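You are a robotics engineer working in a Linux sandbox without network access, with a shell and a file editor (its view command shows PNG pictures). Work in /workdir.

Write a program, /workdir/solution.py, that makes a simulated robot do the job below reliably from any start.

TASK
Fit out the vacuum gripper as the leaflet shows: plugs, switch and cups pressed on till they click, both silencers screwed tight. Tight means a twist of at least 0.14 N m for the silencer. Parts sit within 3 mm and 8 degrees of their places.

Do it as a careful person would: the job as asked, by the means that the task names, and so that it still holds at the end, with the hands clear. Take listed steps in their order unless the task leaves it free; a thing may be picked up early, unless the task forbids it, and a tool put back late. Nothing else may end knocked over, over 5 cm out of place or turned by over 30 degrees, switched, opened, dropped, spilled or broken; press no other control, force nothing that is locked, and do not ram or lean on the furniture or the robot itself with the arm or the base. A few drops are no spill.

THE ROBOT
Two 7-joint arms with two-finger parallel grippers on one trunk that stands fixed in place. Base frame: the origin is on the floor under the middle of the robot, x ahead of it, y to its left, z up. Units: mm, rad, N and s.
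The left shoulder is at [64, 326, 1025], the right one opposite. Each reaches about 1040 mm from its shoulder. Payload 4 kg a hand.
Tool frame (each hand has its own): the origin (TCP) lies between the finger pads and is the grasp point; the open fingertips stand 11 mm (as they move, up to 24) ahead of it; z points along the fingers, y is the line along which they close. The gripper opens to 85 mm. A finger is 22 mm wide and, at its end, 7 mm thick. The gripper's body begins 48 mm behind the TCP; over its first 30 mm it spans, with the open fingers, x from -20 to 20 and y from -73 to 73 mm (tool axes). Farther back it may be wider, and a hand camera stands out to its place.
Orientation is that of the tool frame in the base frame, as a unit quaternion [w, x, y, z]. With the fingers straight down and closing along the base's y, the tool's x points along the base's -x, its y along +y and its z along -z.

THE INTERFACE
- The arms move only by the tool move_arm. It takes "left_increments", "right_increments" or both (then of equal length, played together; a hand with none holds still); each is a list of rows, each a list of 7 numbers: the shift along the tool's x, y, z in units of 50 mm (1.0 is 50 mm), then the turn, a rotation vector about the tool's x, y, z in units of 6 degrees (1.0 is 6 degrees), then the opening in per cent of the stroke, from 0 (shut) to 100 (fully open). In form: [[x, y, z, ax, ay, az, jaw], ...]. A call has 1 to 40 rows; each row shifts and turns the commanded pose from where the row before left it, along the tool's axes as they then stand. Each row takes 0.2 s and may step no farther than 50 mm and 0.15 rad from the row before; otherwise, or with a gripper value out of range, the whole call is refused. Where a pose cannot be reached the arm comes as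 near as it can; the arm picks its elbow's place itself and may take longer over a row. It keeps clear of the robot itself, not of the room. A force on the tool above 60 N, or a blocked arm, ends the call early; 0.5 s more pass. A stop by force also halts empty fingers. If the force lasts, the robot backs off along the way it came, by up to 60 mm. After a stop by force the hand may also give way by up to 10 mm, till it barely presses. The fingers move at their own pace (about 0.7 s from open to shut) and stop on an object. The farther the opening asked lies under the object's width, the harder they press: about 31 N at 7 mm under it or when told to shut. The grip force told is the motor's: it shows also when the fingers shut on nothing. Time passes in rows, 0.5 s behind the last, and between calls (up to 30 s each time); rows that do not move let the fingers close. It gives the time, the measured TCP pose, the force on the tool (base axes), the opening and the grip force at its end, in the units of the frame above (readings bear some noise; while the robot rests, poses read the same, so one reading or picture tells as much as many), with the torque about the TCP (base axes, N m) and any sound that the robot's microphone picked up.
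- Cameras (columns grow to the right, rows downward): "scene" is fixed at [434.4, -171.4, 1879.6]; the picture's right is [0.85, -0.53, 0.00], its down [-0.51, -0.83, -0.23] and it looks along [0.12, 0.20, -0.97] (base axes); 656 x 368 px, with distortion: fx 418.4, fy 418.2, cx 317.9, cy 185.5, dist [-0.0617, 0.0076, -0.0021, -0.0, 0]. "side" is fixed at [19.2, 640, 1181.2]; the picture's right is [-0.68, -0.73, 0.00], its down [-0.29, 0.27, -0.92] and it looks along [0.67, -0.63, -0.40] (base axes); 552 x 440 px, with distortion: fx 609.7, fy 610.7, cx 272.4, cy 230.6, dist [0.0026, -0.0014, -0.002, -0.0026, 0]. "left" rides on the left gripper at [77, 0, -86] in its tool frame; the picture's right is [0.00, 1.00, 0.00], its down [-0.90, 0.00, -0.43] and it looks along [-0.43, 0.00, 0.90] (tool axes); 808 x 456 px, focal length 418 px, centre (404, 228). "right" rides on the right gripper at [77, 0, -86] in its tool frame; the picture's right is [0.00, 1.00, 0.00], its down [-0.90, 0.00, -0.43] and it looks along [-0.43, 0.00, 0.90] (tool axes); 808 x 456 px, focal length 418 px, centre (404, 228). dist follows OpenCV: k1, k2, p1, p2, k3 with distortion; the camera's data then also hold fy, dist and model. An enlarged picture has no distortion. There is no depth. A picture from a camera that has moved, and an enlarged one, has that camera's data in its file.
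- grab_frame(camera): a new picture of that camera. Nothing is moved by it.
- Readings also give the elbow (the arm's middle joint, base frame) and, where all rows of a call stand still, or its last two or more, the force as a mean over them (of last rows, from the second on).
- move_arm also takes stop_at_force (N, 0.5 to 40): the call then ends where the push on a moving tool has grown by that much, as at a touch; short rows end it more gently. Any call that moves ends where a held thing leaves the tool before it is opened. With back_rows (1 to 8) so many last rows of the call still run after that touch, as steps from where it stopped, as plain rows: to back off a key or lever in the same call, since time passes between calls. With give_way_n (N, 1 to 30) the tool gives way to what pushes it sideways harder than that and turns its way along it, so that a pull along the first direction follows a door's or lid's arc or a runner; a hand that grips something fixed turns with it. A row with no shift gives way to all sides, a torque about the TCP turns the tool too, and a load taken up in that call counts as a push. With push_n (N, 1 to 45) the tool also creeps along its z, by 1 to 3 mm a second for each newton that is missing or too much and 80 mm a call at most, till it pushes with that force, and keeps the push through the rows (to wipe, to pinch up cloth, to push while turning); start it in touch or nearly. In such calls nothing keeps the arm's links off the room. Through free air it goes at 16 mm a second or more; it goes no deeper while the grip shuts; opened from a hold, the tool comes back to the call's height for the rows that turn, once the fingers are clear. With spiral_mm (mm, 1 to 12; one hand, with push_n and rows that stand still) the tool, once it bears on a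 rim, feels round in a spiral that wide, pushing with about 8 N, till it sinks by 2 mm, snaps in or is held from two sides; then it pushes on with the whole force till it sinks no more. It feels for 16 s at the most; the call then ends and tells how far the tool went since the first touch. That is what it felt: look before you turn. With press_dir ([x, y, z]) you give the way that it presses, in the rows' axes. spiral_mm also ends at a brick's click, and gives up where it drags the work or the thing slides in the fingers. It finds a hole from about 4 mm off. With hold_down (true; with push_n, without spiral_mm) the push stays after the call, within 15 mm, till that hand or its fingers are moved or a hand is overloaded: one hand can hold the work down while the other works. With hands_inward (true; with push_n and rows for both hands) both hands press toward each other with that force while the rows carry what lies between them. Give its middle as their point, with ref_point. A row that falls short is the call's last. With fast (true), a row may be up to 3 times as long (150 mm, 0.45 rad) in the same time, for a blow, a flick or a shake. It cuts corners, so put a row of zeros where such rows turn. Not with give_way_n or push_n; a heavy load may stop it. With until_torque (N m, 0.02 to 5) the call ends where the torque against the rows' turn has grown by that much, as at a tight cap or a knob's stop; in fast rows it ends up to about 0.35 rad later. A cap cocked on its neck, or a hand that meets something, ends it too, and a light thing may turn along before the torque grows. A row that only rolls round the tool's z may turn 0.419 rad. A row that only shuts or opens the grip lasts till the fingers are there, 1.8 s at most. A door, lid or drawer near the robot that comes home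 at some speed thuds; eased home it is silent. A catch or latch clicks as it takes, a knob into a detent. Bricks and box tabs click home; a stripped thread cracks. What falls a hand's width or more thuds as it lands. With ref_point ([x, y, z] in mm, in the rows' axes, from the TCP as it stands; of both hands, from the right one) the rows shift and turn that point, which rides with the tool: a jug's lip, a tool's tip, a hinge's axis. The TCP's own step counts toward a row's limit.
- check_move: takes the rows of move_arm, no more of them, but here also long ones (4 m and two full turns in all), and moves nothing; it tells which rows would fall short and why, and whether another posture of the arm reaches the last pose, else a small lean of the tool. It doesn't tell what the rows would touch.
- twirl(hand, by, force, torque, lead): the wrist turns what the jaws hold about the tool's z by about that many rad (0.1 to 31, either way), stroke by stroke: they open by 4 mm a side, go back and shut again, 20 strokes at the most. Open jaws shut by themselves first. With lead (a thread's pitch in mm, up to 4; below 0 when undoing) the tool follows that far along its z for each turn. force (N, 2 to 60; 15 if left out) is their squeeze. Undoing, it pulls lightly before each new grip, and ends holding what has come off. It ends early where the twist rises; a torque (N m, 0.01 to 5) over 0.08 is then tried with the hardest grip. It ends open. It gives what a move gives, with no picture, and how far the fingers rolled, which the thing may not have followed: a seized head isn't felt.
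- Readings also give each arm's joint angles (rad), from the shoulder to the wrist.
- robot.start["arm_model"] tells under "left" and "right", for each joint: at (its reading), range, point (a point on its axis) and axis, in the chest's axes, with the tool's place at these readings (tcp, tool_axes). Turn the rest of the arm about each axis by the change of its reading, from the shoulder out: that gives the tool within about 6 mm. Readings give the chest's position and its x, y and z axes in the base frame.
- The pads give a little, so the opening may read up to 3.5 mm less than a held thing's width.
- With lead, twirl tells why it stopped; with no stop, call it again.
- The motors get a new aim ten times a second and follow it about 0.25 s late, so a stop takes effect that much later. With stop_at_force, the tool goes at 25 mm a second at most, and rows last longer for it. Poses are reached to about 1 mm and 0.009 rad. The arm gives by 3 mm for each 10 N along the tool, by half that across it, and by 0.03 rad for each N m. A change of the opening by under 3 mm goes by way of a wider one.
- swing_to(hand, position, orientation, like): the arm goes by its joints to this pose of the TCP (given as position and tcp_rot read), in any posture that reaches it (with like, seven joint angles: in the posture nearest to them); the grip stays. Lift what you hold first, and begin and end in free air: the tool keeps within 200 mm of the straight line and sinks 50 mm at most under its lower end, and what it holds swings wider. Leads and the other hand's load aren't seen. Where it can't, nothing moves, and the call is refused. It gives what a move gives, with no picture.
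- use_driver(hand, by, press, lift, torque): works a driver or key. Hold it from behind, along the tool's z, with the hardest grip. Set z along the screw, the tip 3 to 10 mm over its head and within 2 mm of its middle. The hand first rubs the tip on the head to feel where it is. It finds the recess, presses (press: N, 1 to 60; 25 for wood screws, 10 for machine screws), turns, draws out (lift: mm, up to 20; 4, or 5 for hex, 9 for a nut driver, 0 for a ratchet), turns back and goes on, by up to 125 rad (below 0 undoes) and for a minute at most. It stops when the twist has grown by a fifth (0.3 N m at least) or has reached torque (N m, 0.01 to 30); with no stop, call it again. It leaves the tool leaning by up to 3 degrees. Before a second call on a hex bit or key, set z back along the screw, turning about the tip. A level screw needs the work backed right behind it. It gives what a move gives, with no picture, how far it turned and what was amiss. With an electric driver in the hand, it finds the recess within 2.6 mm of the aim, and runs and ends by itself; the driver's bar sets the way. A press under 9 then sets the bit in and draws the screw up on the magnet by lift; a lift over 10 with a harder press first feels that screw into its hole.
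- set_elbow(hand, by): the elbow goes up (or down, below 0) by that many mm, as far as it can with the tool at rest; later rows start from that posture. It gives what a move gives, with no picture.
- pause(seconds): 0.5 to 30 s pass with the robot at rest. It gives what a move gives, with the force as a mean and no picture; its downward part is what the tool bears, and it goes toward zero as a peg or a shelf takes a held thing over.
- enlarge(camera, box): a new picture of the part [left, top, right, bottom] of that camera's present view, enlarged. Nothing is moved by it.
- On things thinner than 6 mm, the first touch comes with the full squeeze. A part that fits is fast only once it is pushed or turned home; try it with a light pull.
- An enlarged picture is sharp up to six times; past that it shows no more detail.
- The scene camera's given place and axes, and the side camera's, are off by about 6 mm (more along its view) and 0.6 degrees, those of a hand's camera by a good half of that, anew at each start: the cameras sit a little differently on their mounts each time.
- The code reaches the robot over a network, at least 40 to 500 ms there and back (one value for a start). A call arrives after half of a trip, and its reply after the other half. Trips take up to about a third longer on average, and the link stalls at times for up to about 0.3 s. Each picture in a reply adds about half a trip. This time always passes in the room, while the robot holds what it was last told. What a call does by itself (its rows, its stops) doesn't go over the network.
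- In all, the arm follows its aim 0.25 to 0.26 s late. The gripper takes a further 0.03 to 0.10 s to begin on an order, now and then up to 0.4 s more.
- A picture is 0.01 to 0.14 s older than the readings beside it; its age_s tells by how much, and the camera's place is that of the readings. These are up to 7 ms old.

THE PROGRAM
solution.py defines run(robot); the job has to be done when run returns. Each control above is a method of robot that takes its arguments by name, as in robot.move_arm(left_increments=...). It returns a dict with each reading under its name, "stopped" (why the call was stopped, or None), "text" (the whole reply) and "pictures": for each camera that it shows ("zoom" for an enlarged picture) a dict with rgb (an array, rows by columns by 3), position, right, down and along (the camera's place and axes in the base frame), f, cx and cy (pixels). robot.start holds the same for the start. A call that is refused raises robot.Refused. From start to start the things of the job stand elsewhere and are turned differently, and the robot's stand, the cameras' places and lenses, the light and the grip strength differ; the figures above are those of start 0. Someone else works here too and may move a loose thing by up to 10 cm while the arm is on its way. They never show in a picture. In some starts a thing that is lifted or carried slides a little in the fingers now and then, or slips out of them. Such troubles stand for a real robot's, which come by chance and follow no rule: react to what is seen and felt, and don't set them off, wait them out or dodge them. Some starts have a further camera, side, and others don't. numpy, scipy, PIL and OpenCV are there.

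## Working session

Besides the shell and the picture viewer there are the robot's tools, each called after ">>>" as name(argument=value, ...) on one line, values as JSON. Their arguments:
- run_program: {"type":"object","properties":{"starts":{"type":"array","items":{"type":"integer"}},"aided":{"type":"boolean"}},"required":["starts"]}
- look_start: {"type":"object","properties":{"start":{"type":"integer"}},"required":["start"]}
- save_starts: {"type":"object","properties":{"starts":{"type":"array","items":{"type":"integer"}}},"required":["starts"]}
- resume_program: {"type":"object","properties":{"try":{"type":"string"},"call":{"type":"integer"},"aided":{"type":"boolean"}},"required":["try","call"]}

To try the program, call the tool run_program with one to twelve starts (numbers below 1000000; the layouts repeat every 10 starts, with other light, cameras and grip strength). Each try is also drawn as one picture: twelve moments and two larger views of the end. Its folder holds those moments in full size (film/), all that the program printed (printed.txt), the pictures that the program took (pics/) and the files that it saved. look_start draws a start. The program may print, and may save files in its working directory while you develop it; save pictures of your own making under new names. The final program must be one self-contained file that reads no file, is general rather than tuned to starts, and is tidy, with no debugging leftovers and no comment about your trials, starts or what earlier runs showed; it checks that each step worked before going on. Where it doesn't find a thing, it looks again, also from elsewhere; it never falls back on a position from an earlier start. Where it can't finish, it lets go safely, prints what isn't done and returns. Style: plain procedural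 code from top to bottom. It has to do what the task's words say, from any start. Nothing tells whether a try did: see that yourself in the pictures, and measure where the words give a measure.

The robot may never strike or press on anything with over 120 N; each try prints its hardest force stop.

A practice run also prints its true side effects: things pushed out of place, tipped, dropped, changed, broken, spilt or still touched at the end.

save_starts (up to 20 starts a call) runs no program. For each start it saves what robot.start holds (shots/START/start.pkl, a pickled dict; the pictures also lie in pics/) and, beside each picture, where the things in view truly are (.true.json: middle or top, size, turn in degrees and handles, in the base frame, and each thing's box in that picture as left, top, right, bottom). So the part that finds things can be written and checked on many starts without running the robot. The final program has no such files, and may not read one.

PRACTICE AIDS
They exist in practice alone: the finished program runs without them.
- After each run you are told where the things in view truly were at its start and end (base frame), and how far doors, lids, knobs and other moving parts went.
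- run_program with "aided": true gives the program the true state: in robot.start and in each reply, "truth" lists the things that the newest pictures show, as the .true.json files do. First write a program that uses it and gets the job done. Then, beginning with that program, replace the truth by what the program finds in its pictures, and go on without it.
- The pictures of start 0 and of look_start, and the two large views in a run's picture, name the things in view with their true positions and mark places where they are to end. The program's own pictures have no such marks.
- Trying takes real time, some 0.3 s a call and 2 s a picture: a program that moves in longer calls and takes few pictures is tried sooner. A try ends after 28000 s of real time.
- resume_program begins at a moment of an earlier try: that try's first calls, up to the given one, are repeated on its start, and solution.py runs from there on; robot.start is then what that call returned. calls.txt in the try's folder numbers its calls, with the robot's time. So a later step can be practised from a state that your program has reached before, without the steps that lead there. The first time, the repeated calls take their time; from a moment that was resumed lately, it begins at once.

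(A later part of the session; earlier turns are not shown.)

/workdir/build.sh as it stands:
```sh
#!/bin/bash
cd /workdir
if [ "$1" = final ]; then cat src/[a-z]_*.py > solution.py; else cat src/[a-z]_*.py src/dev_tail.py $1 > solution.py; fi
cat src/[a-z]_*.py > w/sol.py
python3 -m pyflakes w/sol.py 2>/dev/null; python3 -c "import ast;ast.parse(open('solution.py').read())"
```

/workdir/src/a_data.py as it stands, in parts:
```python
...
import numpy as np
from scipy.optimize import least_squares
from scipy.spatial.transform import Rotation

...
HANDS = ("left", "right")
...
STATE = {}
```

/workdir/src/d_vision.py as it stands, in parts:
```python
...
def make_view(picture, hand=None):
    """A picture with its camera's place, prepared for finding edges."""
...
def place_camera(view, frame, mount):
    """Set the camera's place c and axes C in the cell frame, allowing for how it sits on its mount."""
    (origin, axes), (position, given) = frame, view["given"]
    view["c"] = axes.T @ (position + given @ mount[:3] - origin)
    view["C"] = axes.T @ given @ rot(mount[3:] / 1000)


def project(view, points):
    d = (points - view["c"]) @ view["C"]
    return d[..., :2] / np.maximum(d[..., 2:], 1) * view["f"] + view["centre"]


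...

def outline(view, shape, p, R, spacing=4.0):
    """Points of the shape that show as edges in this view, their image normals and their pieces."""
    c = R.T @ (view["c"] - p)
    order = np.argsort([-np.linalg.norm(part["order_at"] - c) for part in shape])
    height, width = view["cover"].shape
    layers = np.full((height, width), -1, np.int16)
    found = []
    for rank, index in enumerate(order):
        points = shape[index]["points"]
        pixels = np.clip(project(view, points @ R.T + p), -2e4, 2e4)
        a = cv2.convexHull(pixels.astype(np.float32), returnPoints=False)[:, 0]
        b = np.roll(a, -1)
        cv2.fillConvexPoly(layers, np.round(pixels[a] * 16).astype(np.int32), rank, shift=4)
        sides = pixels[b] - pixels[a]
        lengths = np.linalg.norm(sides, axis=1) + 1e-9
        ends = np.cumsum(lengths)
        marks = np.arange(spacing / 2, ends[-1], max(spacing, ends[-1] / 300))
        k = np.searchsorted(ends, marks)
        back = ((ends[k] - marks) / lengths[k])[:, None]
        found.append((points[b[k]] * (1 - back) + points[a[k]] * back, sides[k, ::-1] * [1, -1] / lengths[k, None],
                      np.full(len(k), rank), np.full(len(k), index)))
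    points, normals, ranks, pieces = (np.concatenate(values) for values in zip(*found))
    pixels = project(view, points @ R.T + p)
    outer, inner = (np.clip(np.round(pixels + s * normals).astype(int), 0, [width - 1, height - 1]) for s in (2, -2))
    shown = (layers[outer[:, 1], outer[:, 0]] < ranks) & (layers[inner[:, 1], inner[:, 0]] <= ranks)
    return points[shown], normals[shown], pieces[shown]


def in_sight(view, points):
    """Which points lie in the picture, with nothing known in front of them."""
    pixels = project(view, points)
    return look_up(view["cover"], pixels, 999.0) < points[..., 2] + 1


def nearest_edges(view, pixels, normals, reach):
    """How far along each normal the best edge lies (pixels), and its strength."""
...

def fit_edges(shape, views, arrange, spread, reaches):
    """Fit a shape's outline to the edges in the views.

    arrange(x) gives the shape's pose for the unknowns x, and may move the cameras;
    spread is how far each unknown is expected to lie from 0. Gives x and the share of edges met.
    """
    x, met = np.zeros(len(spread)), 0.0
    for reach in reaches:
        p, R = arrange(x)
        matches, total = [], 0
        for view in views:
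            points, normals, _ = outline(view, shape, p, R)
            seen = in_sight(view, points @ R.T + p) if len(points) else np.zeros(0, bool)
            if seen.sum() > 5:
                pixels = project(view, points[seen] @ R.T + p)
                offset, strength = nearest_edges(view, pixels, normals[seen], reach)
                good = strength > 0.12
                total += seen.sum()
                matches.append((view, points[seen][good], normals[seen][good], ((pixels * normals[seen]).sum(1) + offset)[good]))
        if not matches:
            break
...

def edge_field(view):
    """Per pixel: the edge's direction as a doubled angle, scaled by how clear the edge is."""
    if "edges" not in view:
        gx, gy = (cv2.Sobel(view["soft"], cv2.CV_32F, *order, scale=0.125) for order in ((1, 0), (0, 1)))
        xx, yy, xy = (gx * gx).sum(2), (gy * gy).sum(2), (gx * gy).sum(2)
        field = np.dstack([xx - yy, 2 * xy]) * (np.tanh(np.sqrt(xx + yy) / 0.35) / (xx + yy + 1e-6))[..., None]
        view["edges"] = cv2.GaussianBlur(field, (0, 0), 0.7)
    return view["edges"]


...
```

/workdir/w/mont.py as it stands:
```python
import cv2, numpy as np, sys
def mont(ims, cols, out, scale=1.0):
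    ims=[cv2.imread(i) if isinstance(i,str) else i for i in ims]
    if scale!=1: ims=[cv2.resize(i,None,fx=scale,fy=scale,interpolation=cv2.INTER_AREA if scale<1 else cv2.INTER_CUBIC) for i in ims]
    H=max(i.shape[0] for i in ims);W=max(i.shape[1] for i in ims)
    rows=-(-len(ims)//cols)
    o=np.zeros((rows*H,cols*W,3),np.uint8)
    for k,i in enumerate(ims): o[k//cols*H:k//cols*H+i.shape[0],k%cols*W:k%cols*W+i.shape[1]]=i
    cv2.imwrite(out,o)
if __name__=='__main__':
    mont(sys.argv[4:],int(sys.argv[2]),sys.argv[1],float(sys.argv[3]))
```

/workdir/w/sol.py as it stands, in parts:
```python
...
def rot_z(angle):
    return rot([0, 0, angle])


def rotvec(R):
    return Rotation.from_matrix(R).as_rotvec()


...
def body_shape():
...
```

View /workdir/w/s2.png

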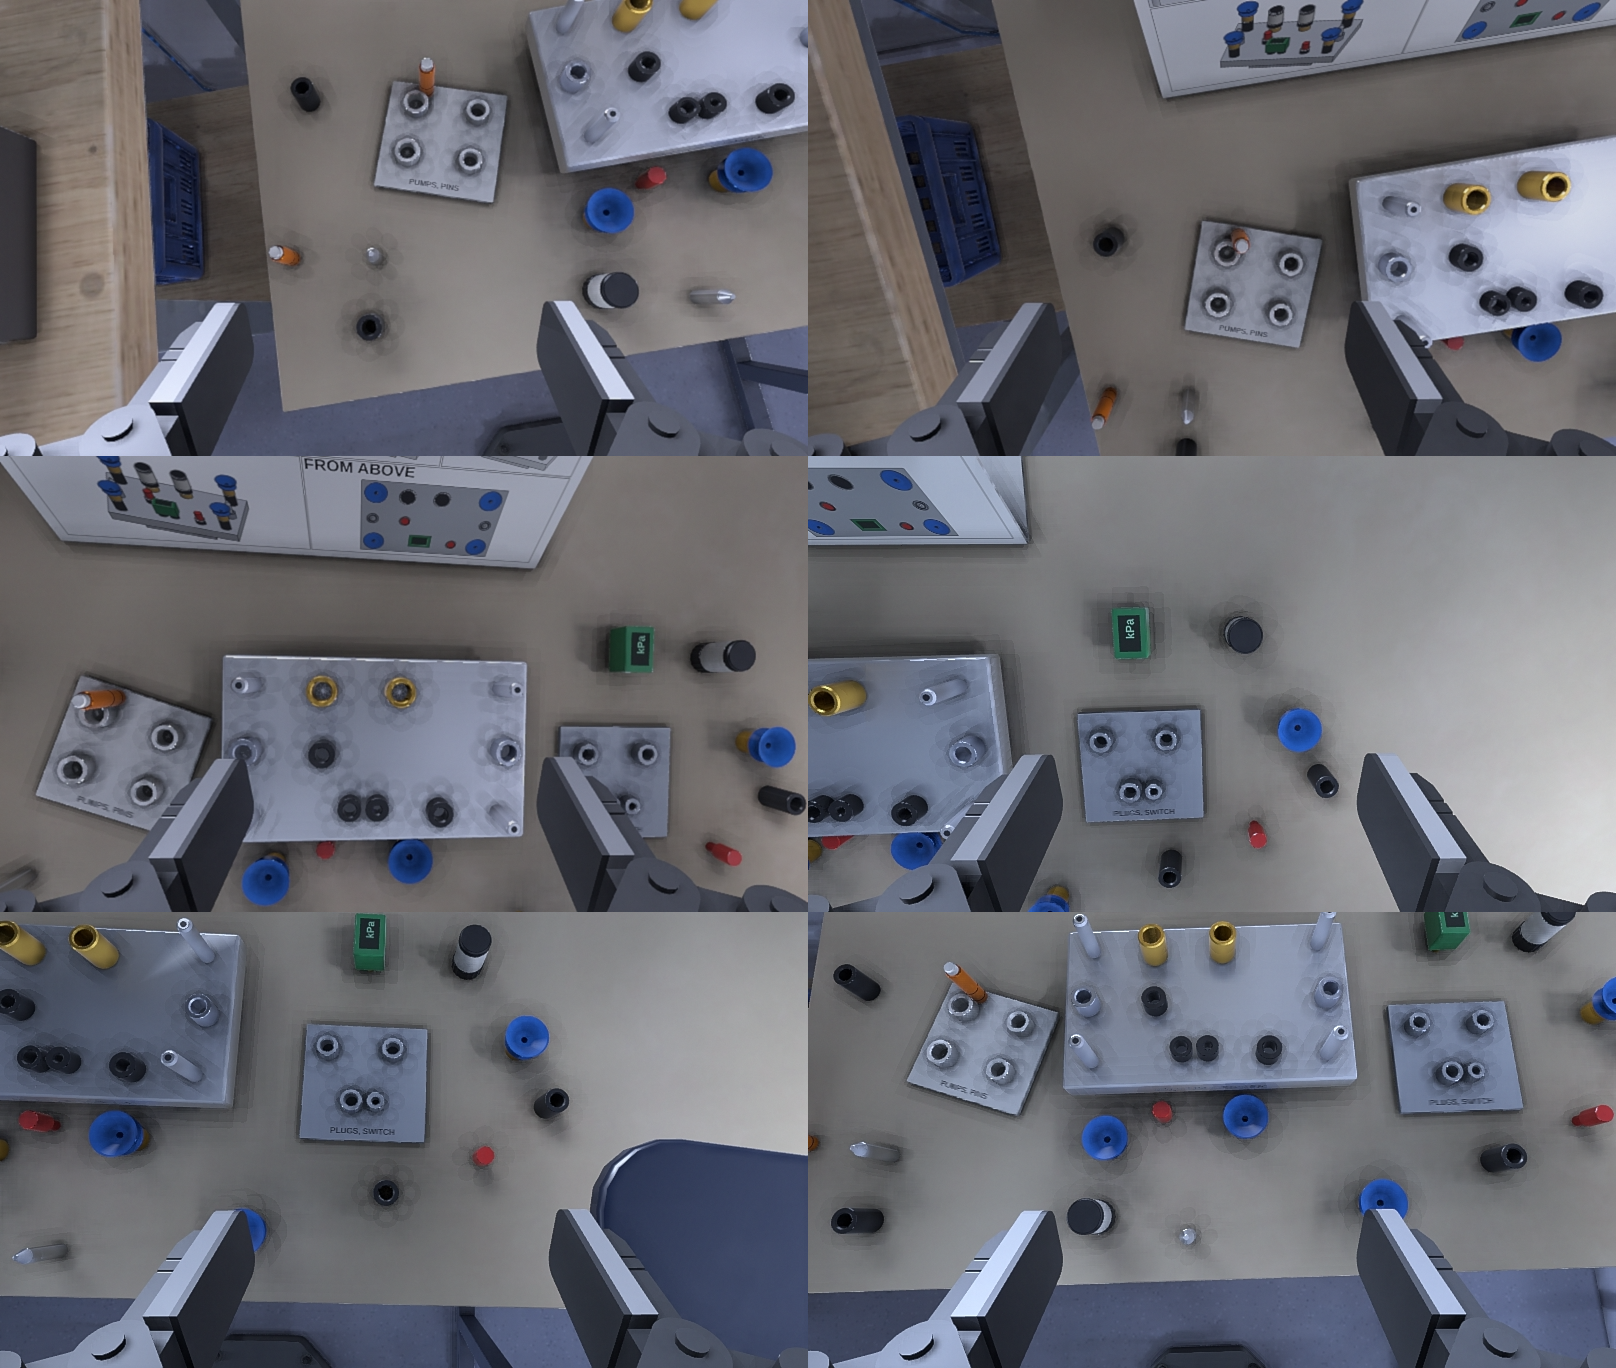

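View /workdir/w/s5.png

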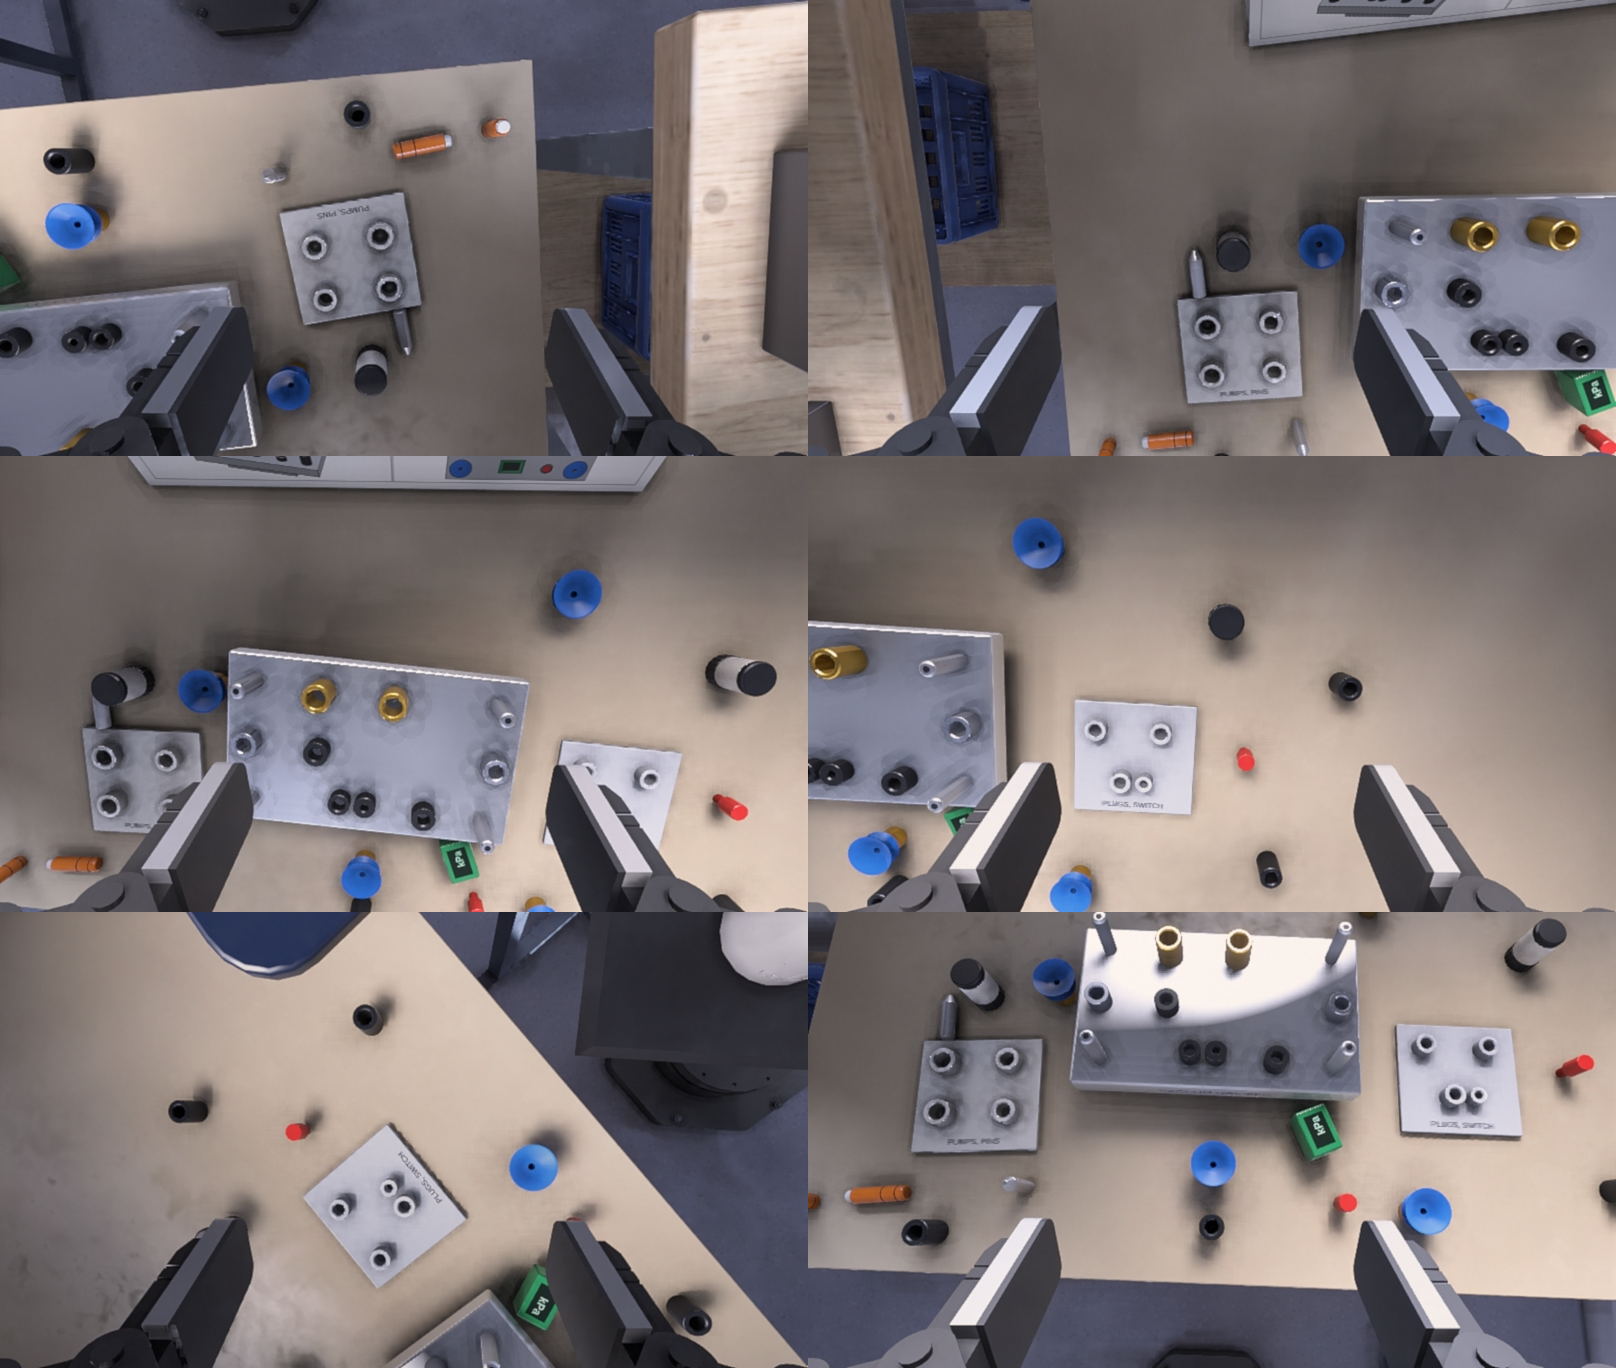

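View /workdir/w/s8.png

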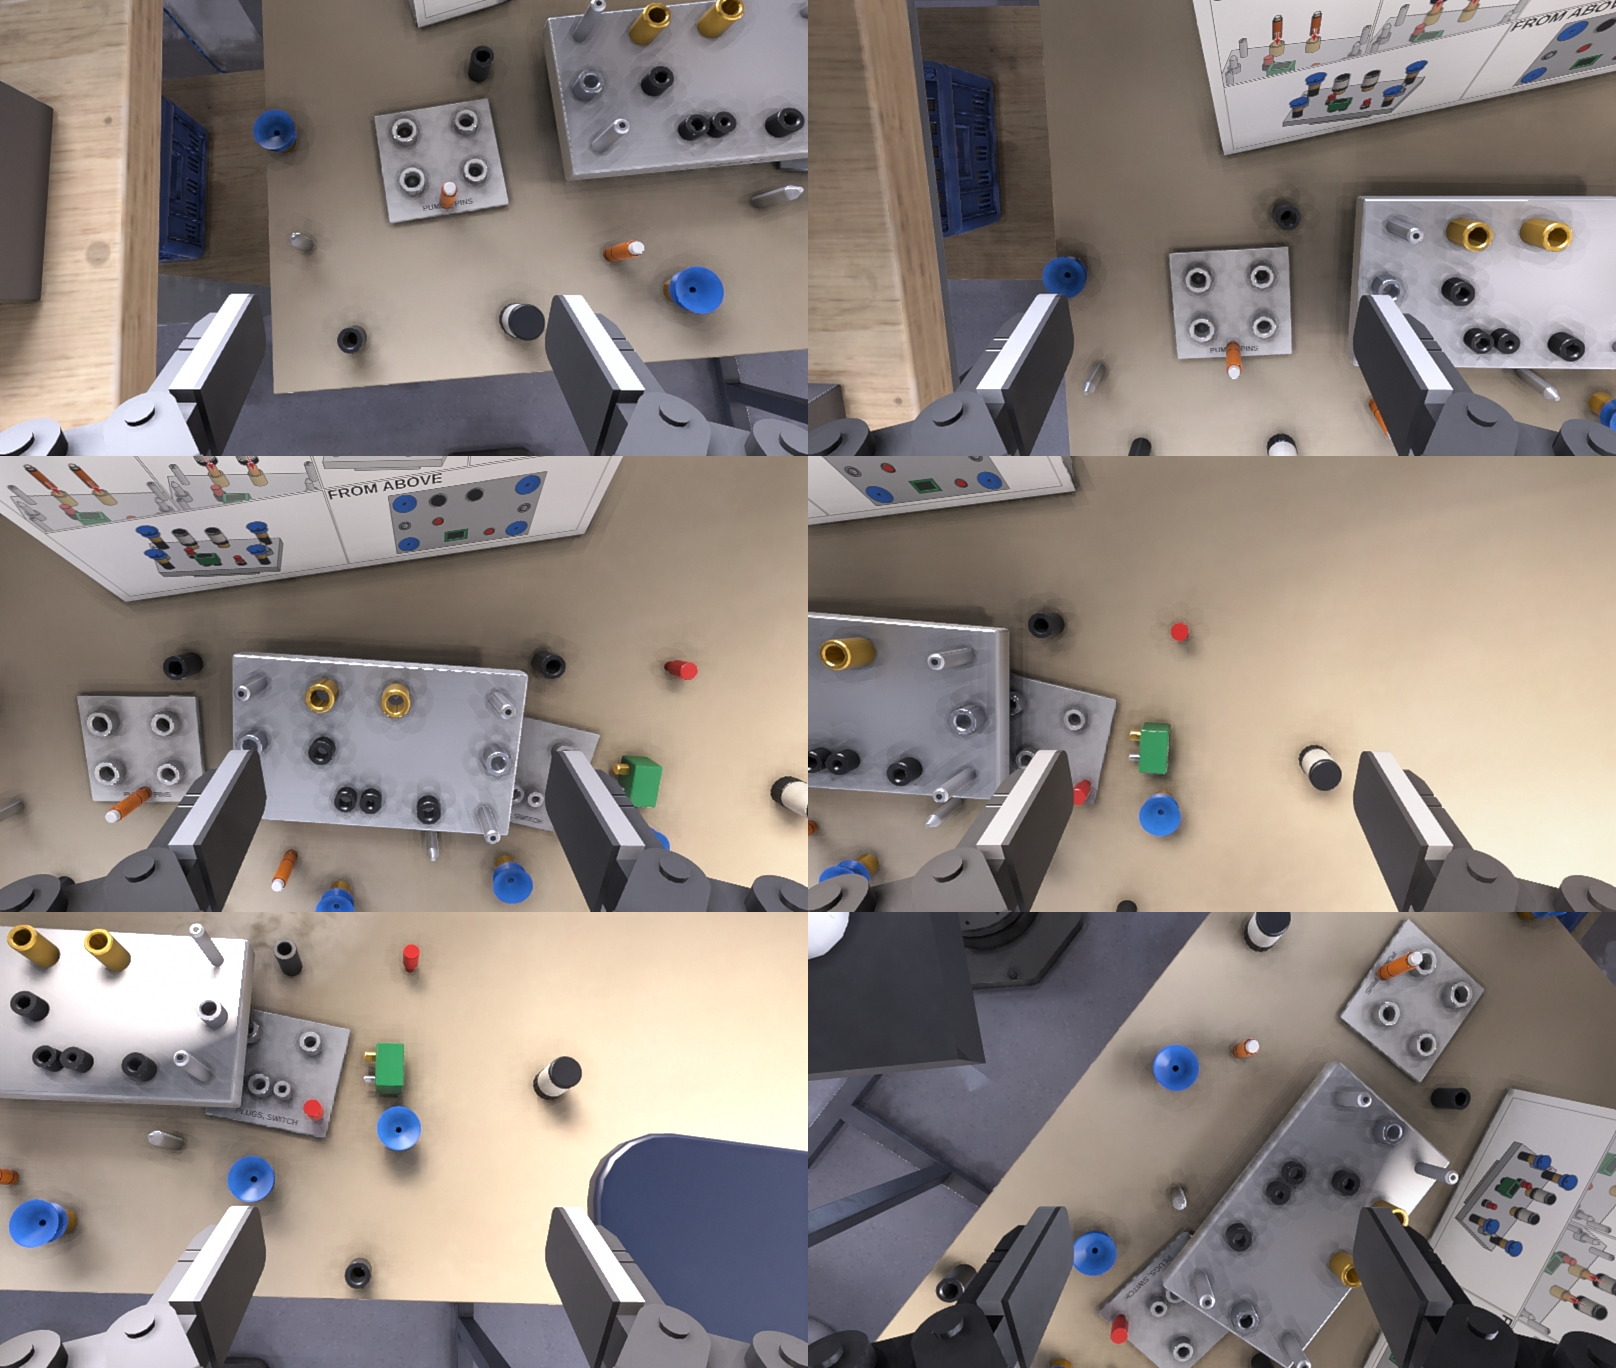

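```bash
cd /workdir && python3 w/mont.py w/a.png 4 0.6 $(ls runs/011_start3/pics/*.png | tail -6) $(ls runs/011_start4/pics/*.png | tail -6) $(ls runs/011_start6/pics/*.png | tail -6) $(ls runs/011_start7/pics/*.png | tail -6)
```

```text
(no output)
```

View /workdir/w/a.png

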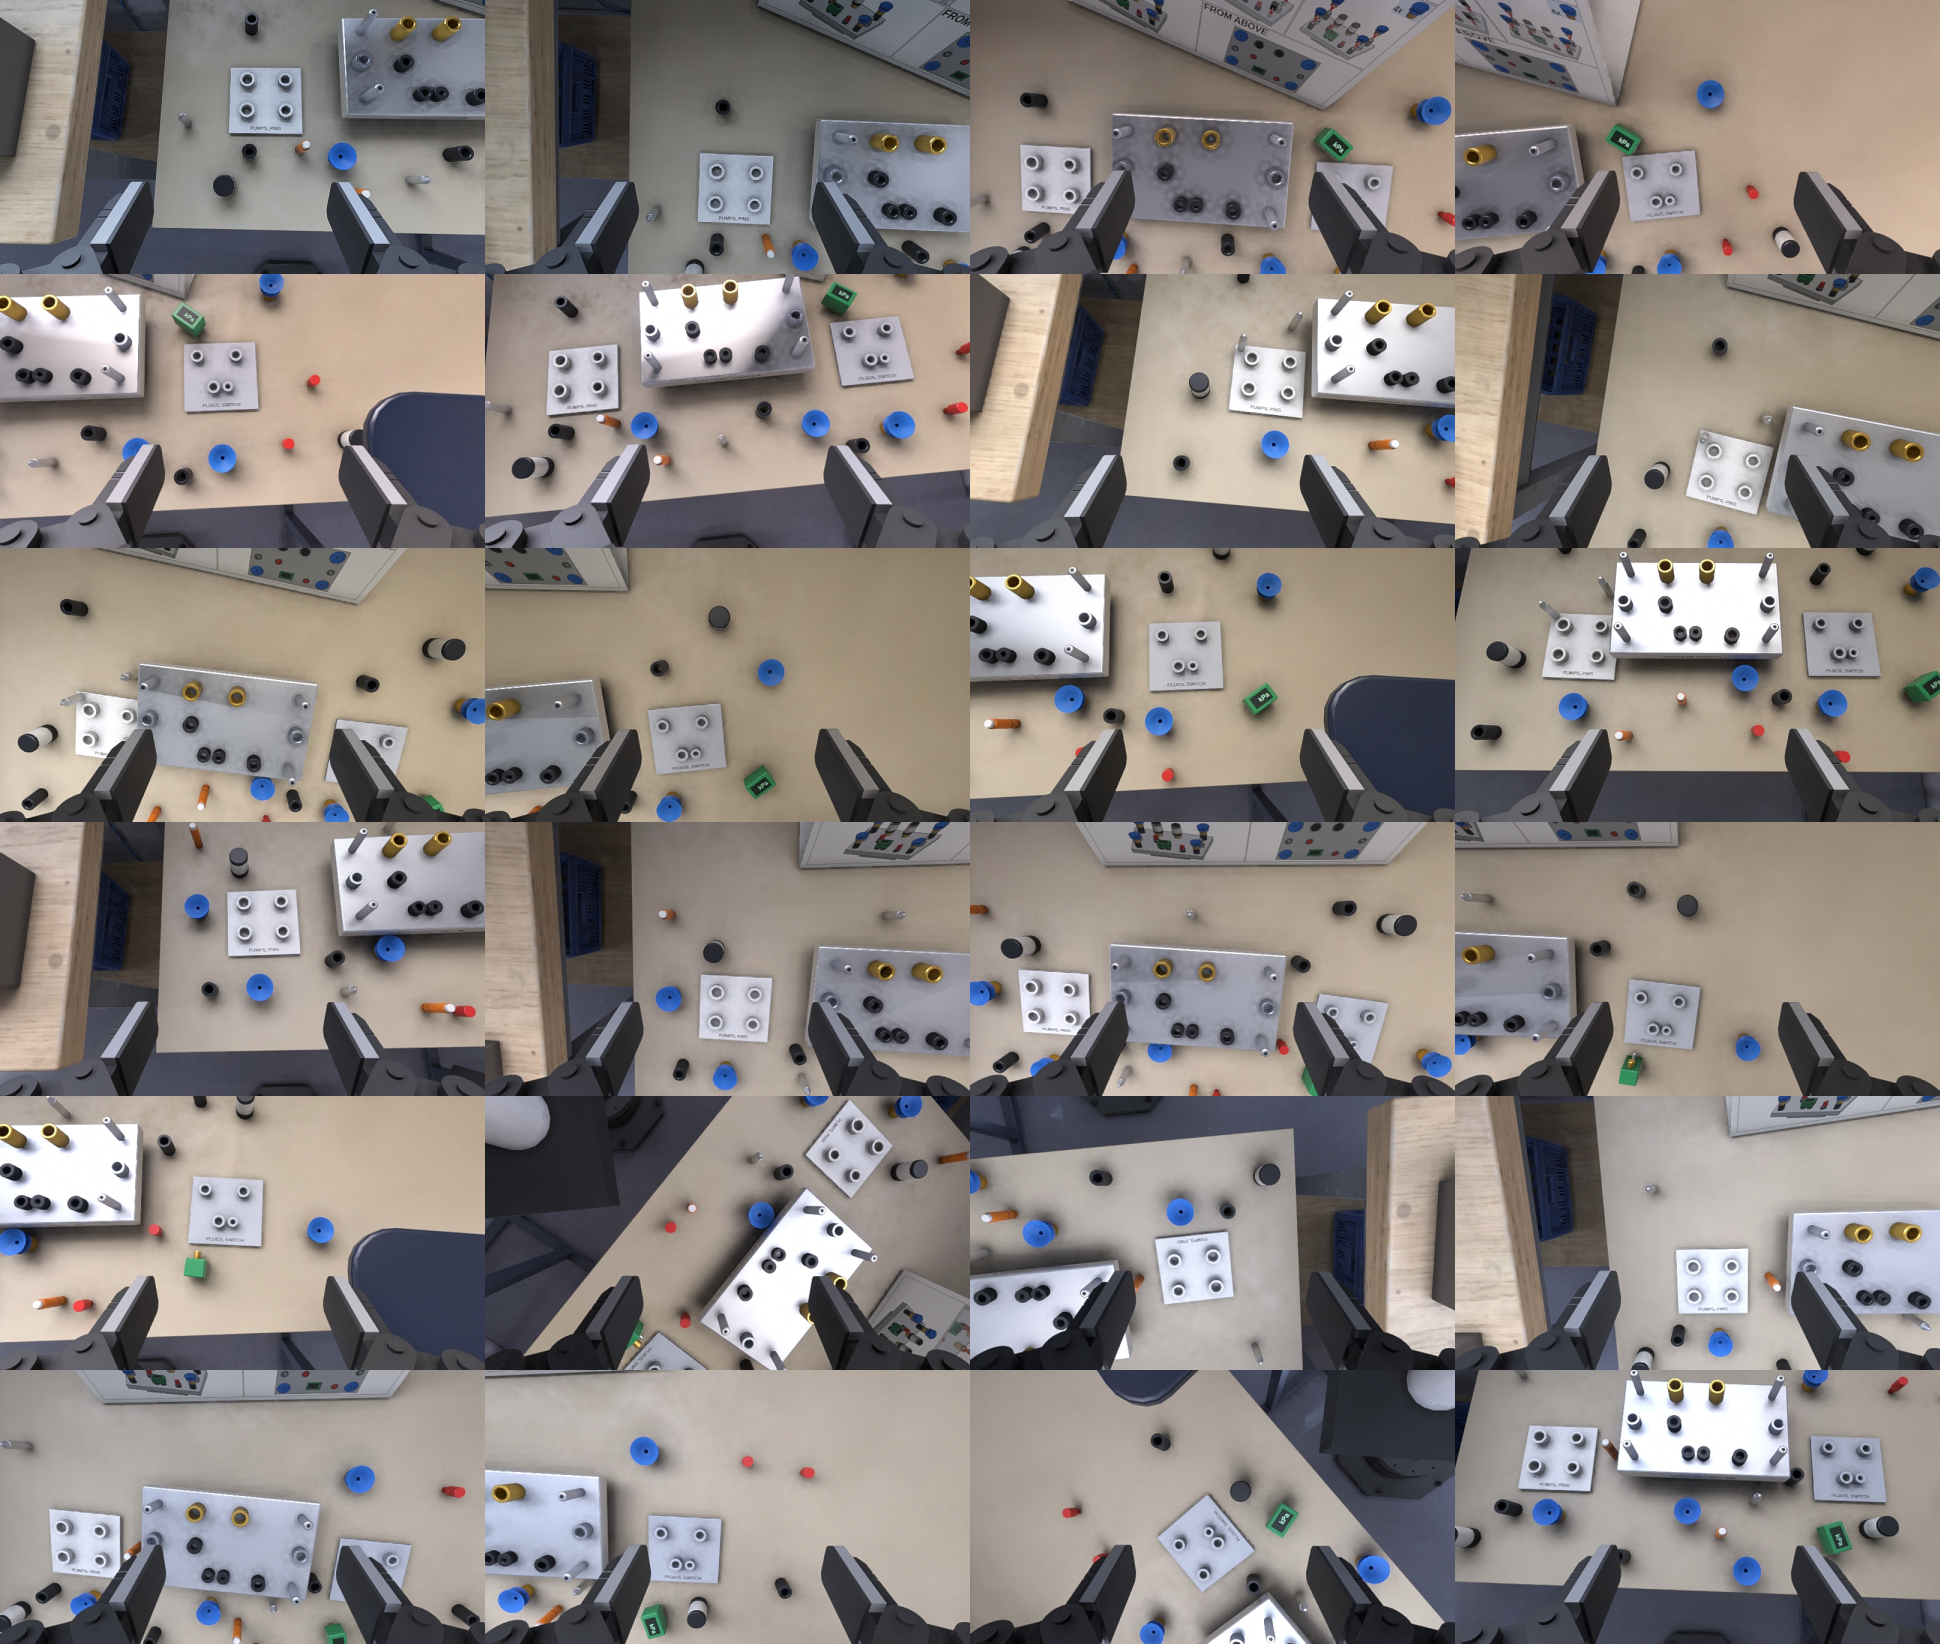

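```bash
cd /workdir && python3 - <<'E'
import re
s=open('src/d_vision.py').read()
a=s.index('def fit_edges'); b=s.index('def edge_field')
s=s[:a]+'''def fit_edges(shape, views, arrange, spread, reaches, x=None):
    """Fit a shape's outline to the edges in the views.

    arrange(x) gives the shape's pose for the unknowns x, and may move the cameras;
    spread is how far each unknown is expected to lie from 0. Gives x and the share of edges met.
    """
    spread = np.array(spread, float)
    x, met = np.zeros(len(spread)) if x is None else x, 0.0
    for reach in reaches:
        p, R = arrange(x)
        matches, trust, total = [], [], 0
        for view in views:
            points, normals = outline(view, shape, p, R)
            if len(points) > 5:
                pixels = project(view, points @ R.T + p)
                offset, strength = nearest_edges(view, pixels, normals, reach)
                good = strength > 0.12
                total += len(points)
                matches.append((view, points[good], normals[good], ((pixels * normals).sum(1) + offset)[good]))
                trust.append(np.full(good.sum(), 4 * min(1, 40 / len(points))))
        if not matches:
            break

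        def misses(x):
            p, R = arrange(x)
            return np.concatenate([(project(view, points @ R.T + p) * normals).sum(1) - edge
                                   for view, points, normals, edge in matches])

        miss = misses(x)
        slopes = np.array([misses(x + step) - miss for step in np.diag(spread) / 100]) * 100
        change = np.zeros(len(x))
        for _ in range(6):
            weighted = slopes * np.concatenate(trust) / (1 + ((miss + change @ slopes) / max(0.6, reach / 4)) ** 2)
            change = -np.linalg.solve(weighted @ slopes.T + np.eye(len(x)), weighted @ miss + x / spread)
        x = x + change * spread
        met = (np.abs(miss + change @ slopes) < 1.0).sum() / total
    arrange(x)
    return x, met


'''+s[b:]
a=s.index('def outline'); b=s.index('def in_sight')
s=s[:a]+'''def draw_shape(view, shape, p, R):
    """The shape's pieces as they cover each other in this view.

    Gives an image of piece numbers (-1 where there is none), its top left corner in the view,
    and the pieces from back to front, each with the points and pixels of its rim.
    """
    c = R.T @ (view["c"] - p)
    rims = []
    for index in np.argsort([-np.linalg.norm(part["order_at"] - c) for part in shape]):
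        points = shape[index]["points"]
        pixels = np.clip(project(view, points @ R.T + p), -2e4, 2e4)
        hull = cv2.convexHull(pixels.astype(np.float32), returnPoints=False)[:, 0]
        rims.append((index, points[hull], pixels[hull]))
    every, size = np.vstack([rim[2] for rim in rims]), np.array(view["cover"].shape[::-1])
    low, high = np.clip(every.min(0) - 4, 0, size - 1).astype(int), np.clip(every.max(0) + 5, 1, size).astype(int)
    layers = np.full((high - low)[::-1], -1, np.int16)
    for index, _, pixels in rims:
        cv2.fillConvexPoly(layers, np.round((pixels - low) * 16).astype(np.int32), int(index), shift=4)
    return layers, low, rims


def whole_outline(view, shape, p, R, spacing=4.0):
    """Points of the shape that would show as edges in this view, and their normals in the picture."""
    layers, low, rims = draw_shape(view, shape, p, R)
    rank_of, found = np.full(len(shape) + 1, -1), []
    for rank, (index, points, pixels) in enumerate(rims):
        rank_of[index] = rank
        sides = pixels - np.roll(pixels, 1, 0)
        lengths = np.linalg.norm(sides, axis=1) + 1e-9
        ends = np.cumsum(lengths)
        marks = np.arange(spacing / 2, ends[-1], max(spacing, ends[-1] / 300))
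        k = np.searchsorted(ends, marks)
        back = ((ends[k] - marks) / lengths[k])[:, None]
        found.append((points[k] * (1 - back) + points[k - 1] * back, sides[k, ::-1] * [1, -1] / lengths[k, None], np.full(len(k), rank)))
    points, normals, ranks = (np.concatenate(values) for values in zip(*found))
    pixels = project(view, points @ R.T + p) - low
    outer, inner = (np.clip(np.round(pixels + s * normals).astype(int), 0, np.array(layers.shape[::-1]) - 1) for s in (2, -2))
    shown = (rank_of[layers[outer[:, 1], outer[:, 0]]] < ranks) & (rank_of[layers[inner[:, 1], inner[:, 0]]] <= ranks)
    return points[shown], normals[shown]


def outline(view, shape, p, R):
    """The part of the outline that is in sight."""
    points, normals = whole_outline(view, shape, p, R)
    seen = in_sight(view, points @ R.T + p) if len(points) else []
    return points[seen], normals[seen]


'''+s[b:]
s=s.replace("points, normals, _ = outline(view, shape, p, R)\n    if not len","points, normals = whole_outline(view, shape, p, R)\n    if not len")
open('src/d_vision.py','w').write(s)
s=open('src/a_data.py').read().replace("from scipy.optimize import least_squares\n","");open('src/a_data.py','w').write(s)
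E
./build.sh
cat > w/data.py <<'E'
import sys; sys.path.insert(0,'/workdir/w')
import sol
from sol import *
import pickle,time,os
from mont import mont
np.set_printoptions(precision=2, suppress=True, linewidth=200)
def load(run, frame=None, mount=None, which=None):
    d=pickle.load(open(f'/workdir/runs/{run}/log.pkl','rb'))
    STATE.update(frame=frame or d['frame'], mount=mount or d['mount'], things=[], jaw=dict.fromkeys(HANDS,85.))
    views=[]
    for k,e in enumerate(d['log']):
        if which is not None and k not in which: views.append(None); continue
        STATE['readings']=e['readings']
        v=make_view({**e['picture'],'rgb':cv2.imdecode(e['picture']['rgb'],1)},e['hand']); v['entry']=e; v['id']=k
        if not e['hand']: place_camera(v,STATE['frame']['right'],np.zeros(6))
        views.append(v)
    return d,views
def bgr(v): return np.ascontiguousarray(v['rgb'][...,::-1])
def overlay(v,items,scale=1,im=None):
    im=cv2.resize(bgr(v),None,fx=scale,fy=scale,interpolation=cv2.INTER_CUBIC) if im is None else im
    for shape,p,R,*c in items:
        pts,_=whole_outline(v,shape,p,R)
        for q in (project(v,pts@R.T+p)+.5)*scale-.5:
            if abs(q).max()<1e4: cv2.circle(im,tuple(int(round(a)) for a in q),0 if scale<2 else 1,c[0] if c else (0,255,255),-1)
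    return im
def rectify(v,x0,x1,y0,y1,z,s):
    X,Y=np.meshgrid(np.arange(x0,x1,1/s),np.arange(y1,y0,-1/s))
    return cv2.remap(bgr(v),project(v,np.dstack([X,Y,np.full_like(X,z)])).astype(np.float32),None,cv2.INTER_CUBIC)
E
cat > w/t2.py <<'E'
from data import *
out={}
for i in range(10):
    d,views=load(f'011_start{i}')
    fr,mo=dict(d['frame']),dict(d['mount'])
    for hand in HANDS:
        vs=[v for v in views if v['hand']==hand and v['entry']['frame'][hand][0].any()]
        if not vs: continue
        origin,axes=d['frame'][hand]; z0=origin[2]; origin=np.r_[origin[:2],790]
        found={}
        def arrange(x):
            found.update(frame=(origin + x[:3], axes @ rot_z(x[3] / 1000)), mount=x[4:])
            for view in vs: place_camera(view, found["frame"], found["mount"])
            return np.zeros(3), np.eye(3)
        t=time.time()
        x,met=fit_edges(body_shape(),vs,arrange,[5,5,1,20,3,3,3,5,5,5],(10,7,5,3,2,2),np.r_[0,0,z0-790,0,d['mount'][hand]])
        fr[hand],mo[hand]=found['frame'],found['mount']
        per=[fit_edges(body_shape(),[v],lambda x:(np.r_[x[:2],0],np.eye(3)),[2,2],(2,2))[0] for v in vs]
        print(i,hand,len(vs),fr[hand][0],'%.2f'%np.degrees(rotvec(fr[hand][1])[2]),x[4:],'met %.2f'%met,'%.1fs'%(time.time()-t),'per-view max',np.abs(per).max())
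    out[i]=(fr,mo)
pickle.dump(out,open('/workdir/w/cal011.pkl','wb'))
print(d['log'][-1]['readings']['truth'][:2])
E
python3 w/t2.py
```

```text
0 left 6 [719.74 -34.67 789.69] -90.06 [-0.13  2.44  4.34 -0.06  1.52  0.63] met 0.85 0.5s per-view max 0.4457203300924469
0 right 6 [720.18 -34.81 789.23] -89.98 [ 2.89  1.19 -1.3   2.92  3.06  4.5 ] met 0.86 0.5s per-view max 0.14858651302784745
1 right 9 [ 519.8  -497.54  789.64] -134.97 [-3.12  0.93  5.64  0.83 -0.21 -4.95] met 0.76 0.7s per-view max 0.816664531444765
2 left 6 [720.41 -34.22 789.15] -90.03 [ 2.1  -0.05 -1.28 10.    4.73  4.27] met 0.80 0.6s per-view max 0.42539464282009426
2 right 6 [720.46 -34.57 789.34] -90.03 [ 0.35  0.01  4.2  -7.58  1.    4.14] met 0.83 0.8s per-view max 0.130193873068268
3 left 5 [719.32 -84.47 789.9 ] -90.06 [-0.31 -1.08  0.26  0.54  8.53 -3.91] met 0.87 0.4s per-view max 0.3444264894782555
3 right 7 [719.86 -84.39 789.24] -89.99 [-5.02  3.89  1.87 -1.88 -0.61 -7.08] met 0.81 0.7s per-view max 0.5597984451801472
4 right 9 [ 624.93 -534.01  789.54] -134.99 [-1.5  -0.24  1.03  3.39  6.42  0.54] met 0.82 0.9s per-view max 0.542522121450593
5 right 9 [ 519.65 -497.46  789.6 ] -135.00 [ 1.16 -1.98  3.07 -1.16 -1.76 -6.07] met 0.77 0.8s per-view max 0.3848000781249058
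6 right 9 [ 412.9  -605.07  789.55] -135.00 [ 0.96 -0.18 -5.54  9.15 -1.21 -0.88] met 0.81 0.9s per-view max 0.7936166302770704
7 right 9 [ 520.15 -499.08  789.94] -135.01 [-4.58  1.22 -1.56 -1.07  0.09 -6.38] met 0.74 0.8s per-view max 0.4024700384945624
8 right 9 [ 449.16 -639.2   789.72] -134.97 [-1.19  1.05 -3.    3.24  3.6  -3.64] met 0.78 0.8s per-view max 0.6632617210413276
9 right 9 [ 554.17 -534.75  789.19] -134.97 [-1.76 -2.8   1.63  7.96 10.14  1.3 ] met 0.77 0.8s per-view max 0.6997441069387789
[{'name': 'spacer sleeve', 'centre': [649.0, -611.0, 755.0], 'size': [21.0, 21.0, 30.0], 'yaw': -99.0, 'tilt': 0, 'foot_top_z': [740.0, 770.0]}, {'name': 'spacer sleeve', 'centre': [743.0, -194.0, 755.0], 'size': [21.0, 21.0, 30.0], 'yaw': 33.0, 'tilt': 0, 'foot_top_z': [740.0, 770.0]}]
```

```bash
cd /workdir && cat >> w/data.py <<'E'
def load11(i):
    fr,mo=pickle.load(open('/workdir/w/cal011.pkl','rb'))[i]
    if i not in (0,2,3): fr['left']=fr['right']
    return load(f'011_start{i}',fr,mo)
def grid(im,x0,x1,y0,y1,s,step):
    for x in range(int(np.ceil(x0/step))*step,int(x1),step):
        cv2.line(im,(int((x-x0)*s),0),(int((x-x0)*s),8),(0,0,255),1); cv2.putText(im,str(x),(int((x-x0)*s)+2,18),0,.35,(0,0,255))
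    for y in range(int(np.ceil(y0/step))*step,int(y1),step):
        cv2.line(im,(0,int((y1-y)*s)),(8,int((y1-y)*s)),(0,0,255),1); cv2.putText(im,str(y),(10,int((y1-y)*s)+4),0,.35,(0,0,255))
    return im
E
cat > w/t3.py <<'E'
from data import *
d,vs=load11(1); S=vs[-6:]
ims=[]
for v,b in ((S[1],(-320,-170,-110,40)),(S[3],(160,310,-110,40))):
    for z in (-44,-30): ims.append(grid(rectify(v,*b,z,4),*b,4,10))
    print(v['c'])
mont(ims,2,'/workdir/w/a.png')
E
cd w && python3 t3.py
```

```text
[-246.48  102.06  334.84]
[283.86 111.98 335.19]
```

View /workdir/w/a.png

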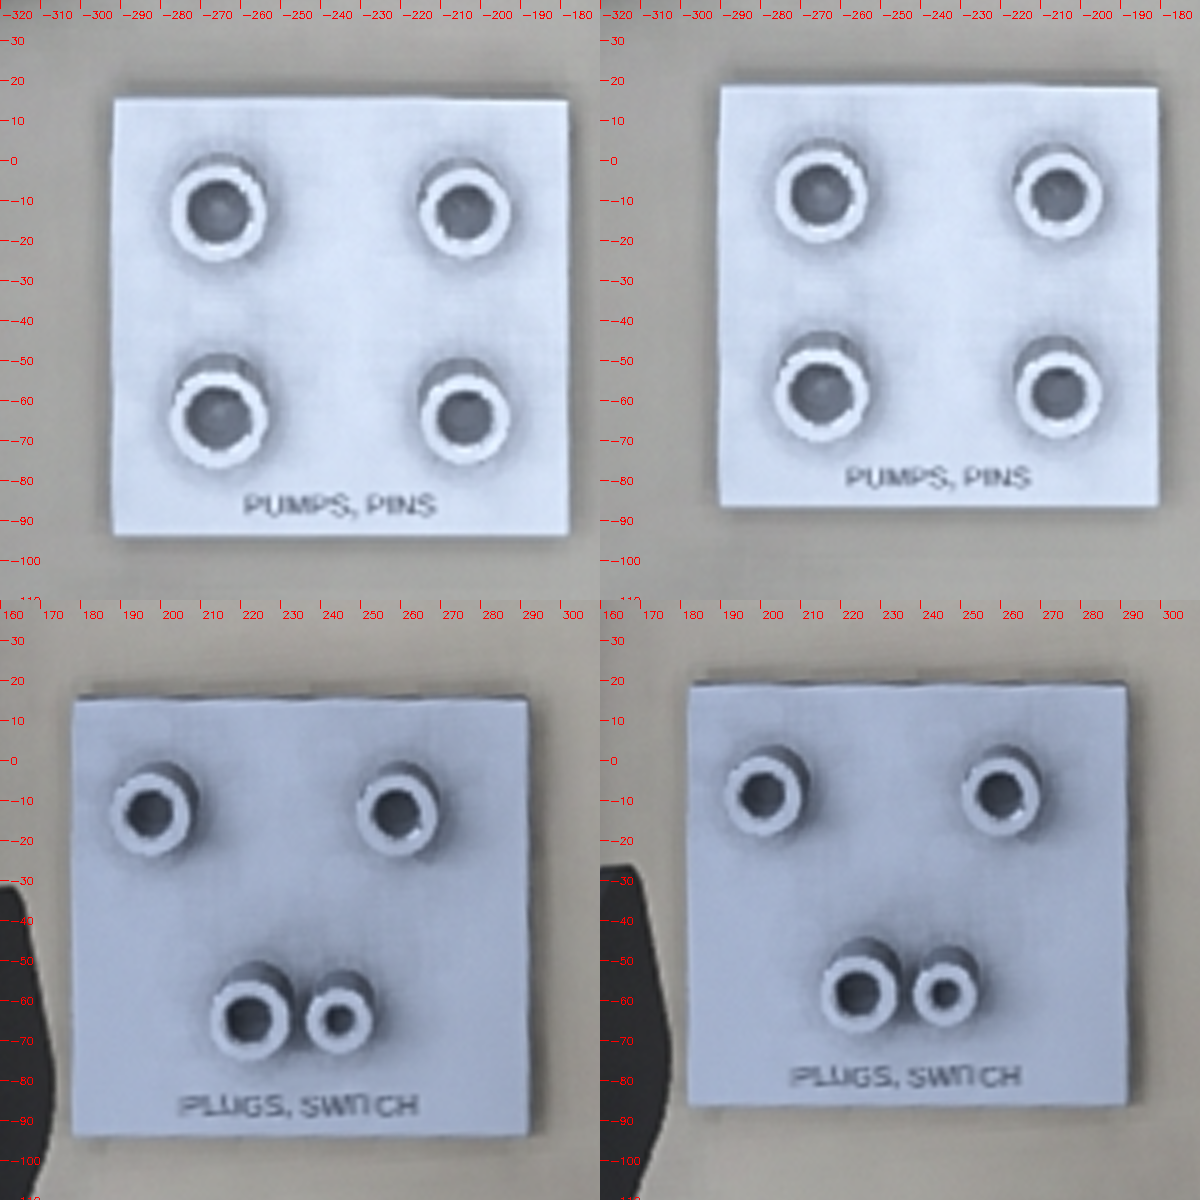

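```bash
cd /workdir/w && cat > t3.py <<'E'
from data import *
d,vs=load11(8); S=vs[-6:]
ims=[grid(rectify(v,-320,260,60,330,-50,1.5),-320,260,60,330,1.5,20) for v in (S[1],S[2],S[5],vs[1])]
st=pickle.load(open('/workdir/shots/8/start.pkl','rb')); print(st['pictures'].keys())
ims.append(cv2.resize(bgr(vs[0]),None,fx=1.3,fy=1.3))
ims.append(bgr(vs[2]))
mont(ims,2,'/workdir/w/a.png')
for i in range(10): print(i,list(pickle.load(open(f'/workdir/shots/{i}/start.pkl','rb'))['pictures']))
E
python3 t3.py
```

```text
dict_keys(['scene', 'right', 'left', 'side'])
0 ['scene', 'right', 'left', 'side']
1 ['scene', 'right', 'left', 'side']
2 ['scene', 'right', 'left', 'side']
3 ['scene', 'right', 'left', 'side']
4 ['scene', 'right', 'left', 'side']
5 ['scene', 'right', 'left', 'side']
6 ['scene', 'right', 'left', 'side']
7 ['scene', 'right', 'left', 'side']
8 ['scene', 'right', 'left', 'side']
9 ['scene', 'right', 'left', 'side']
```

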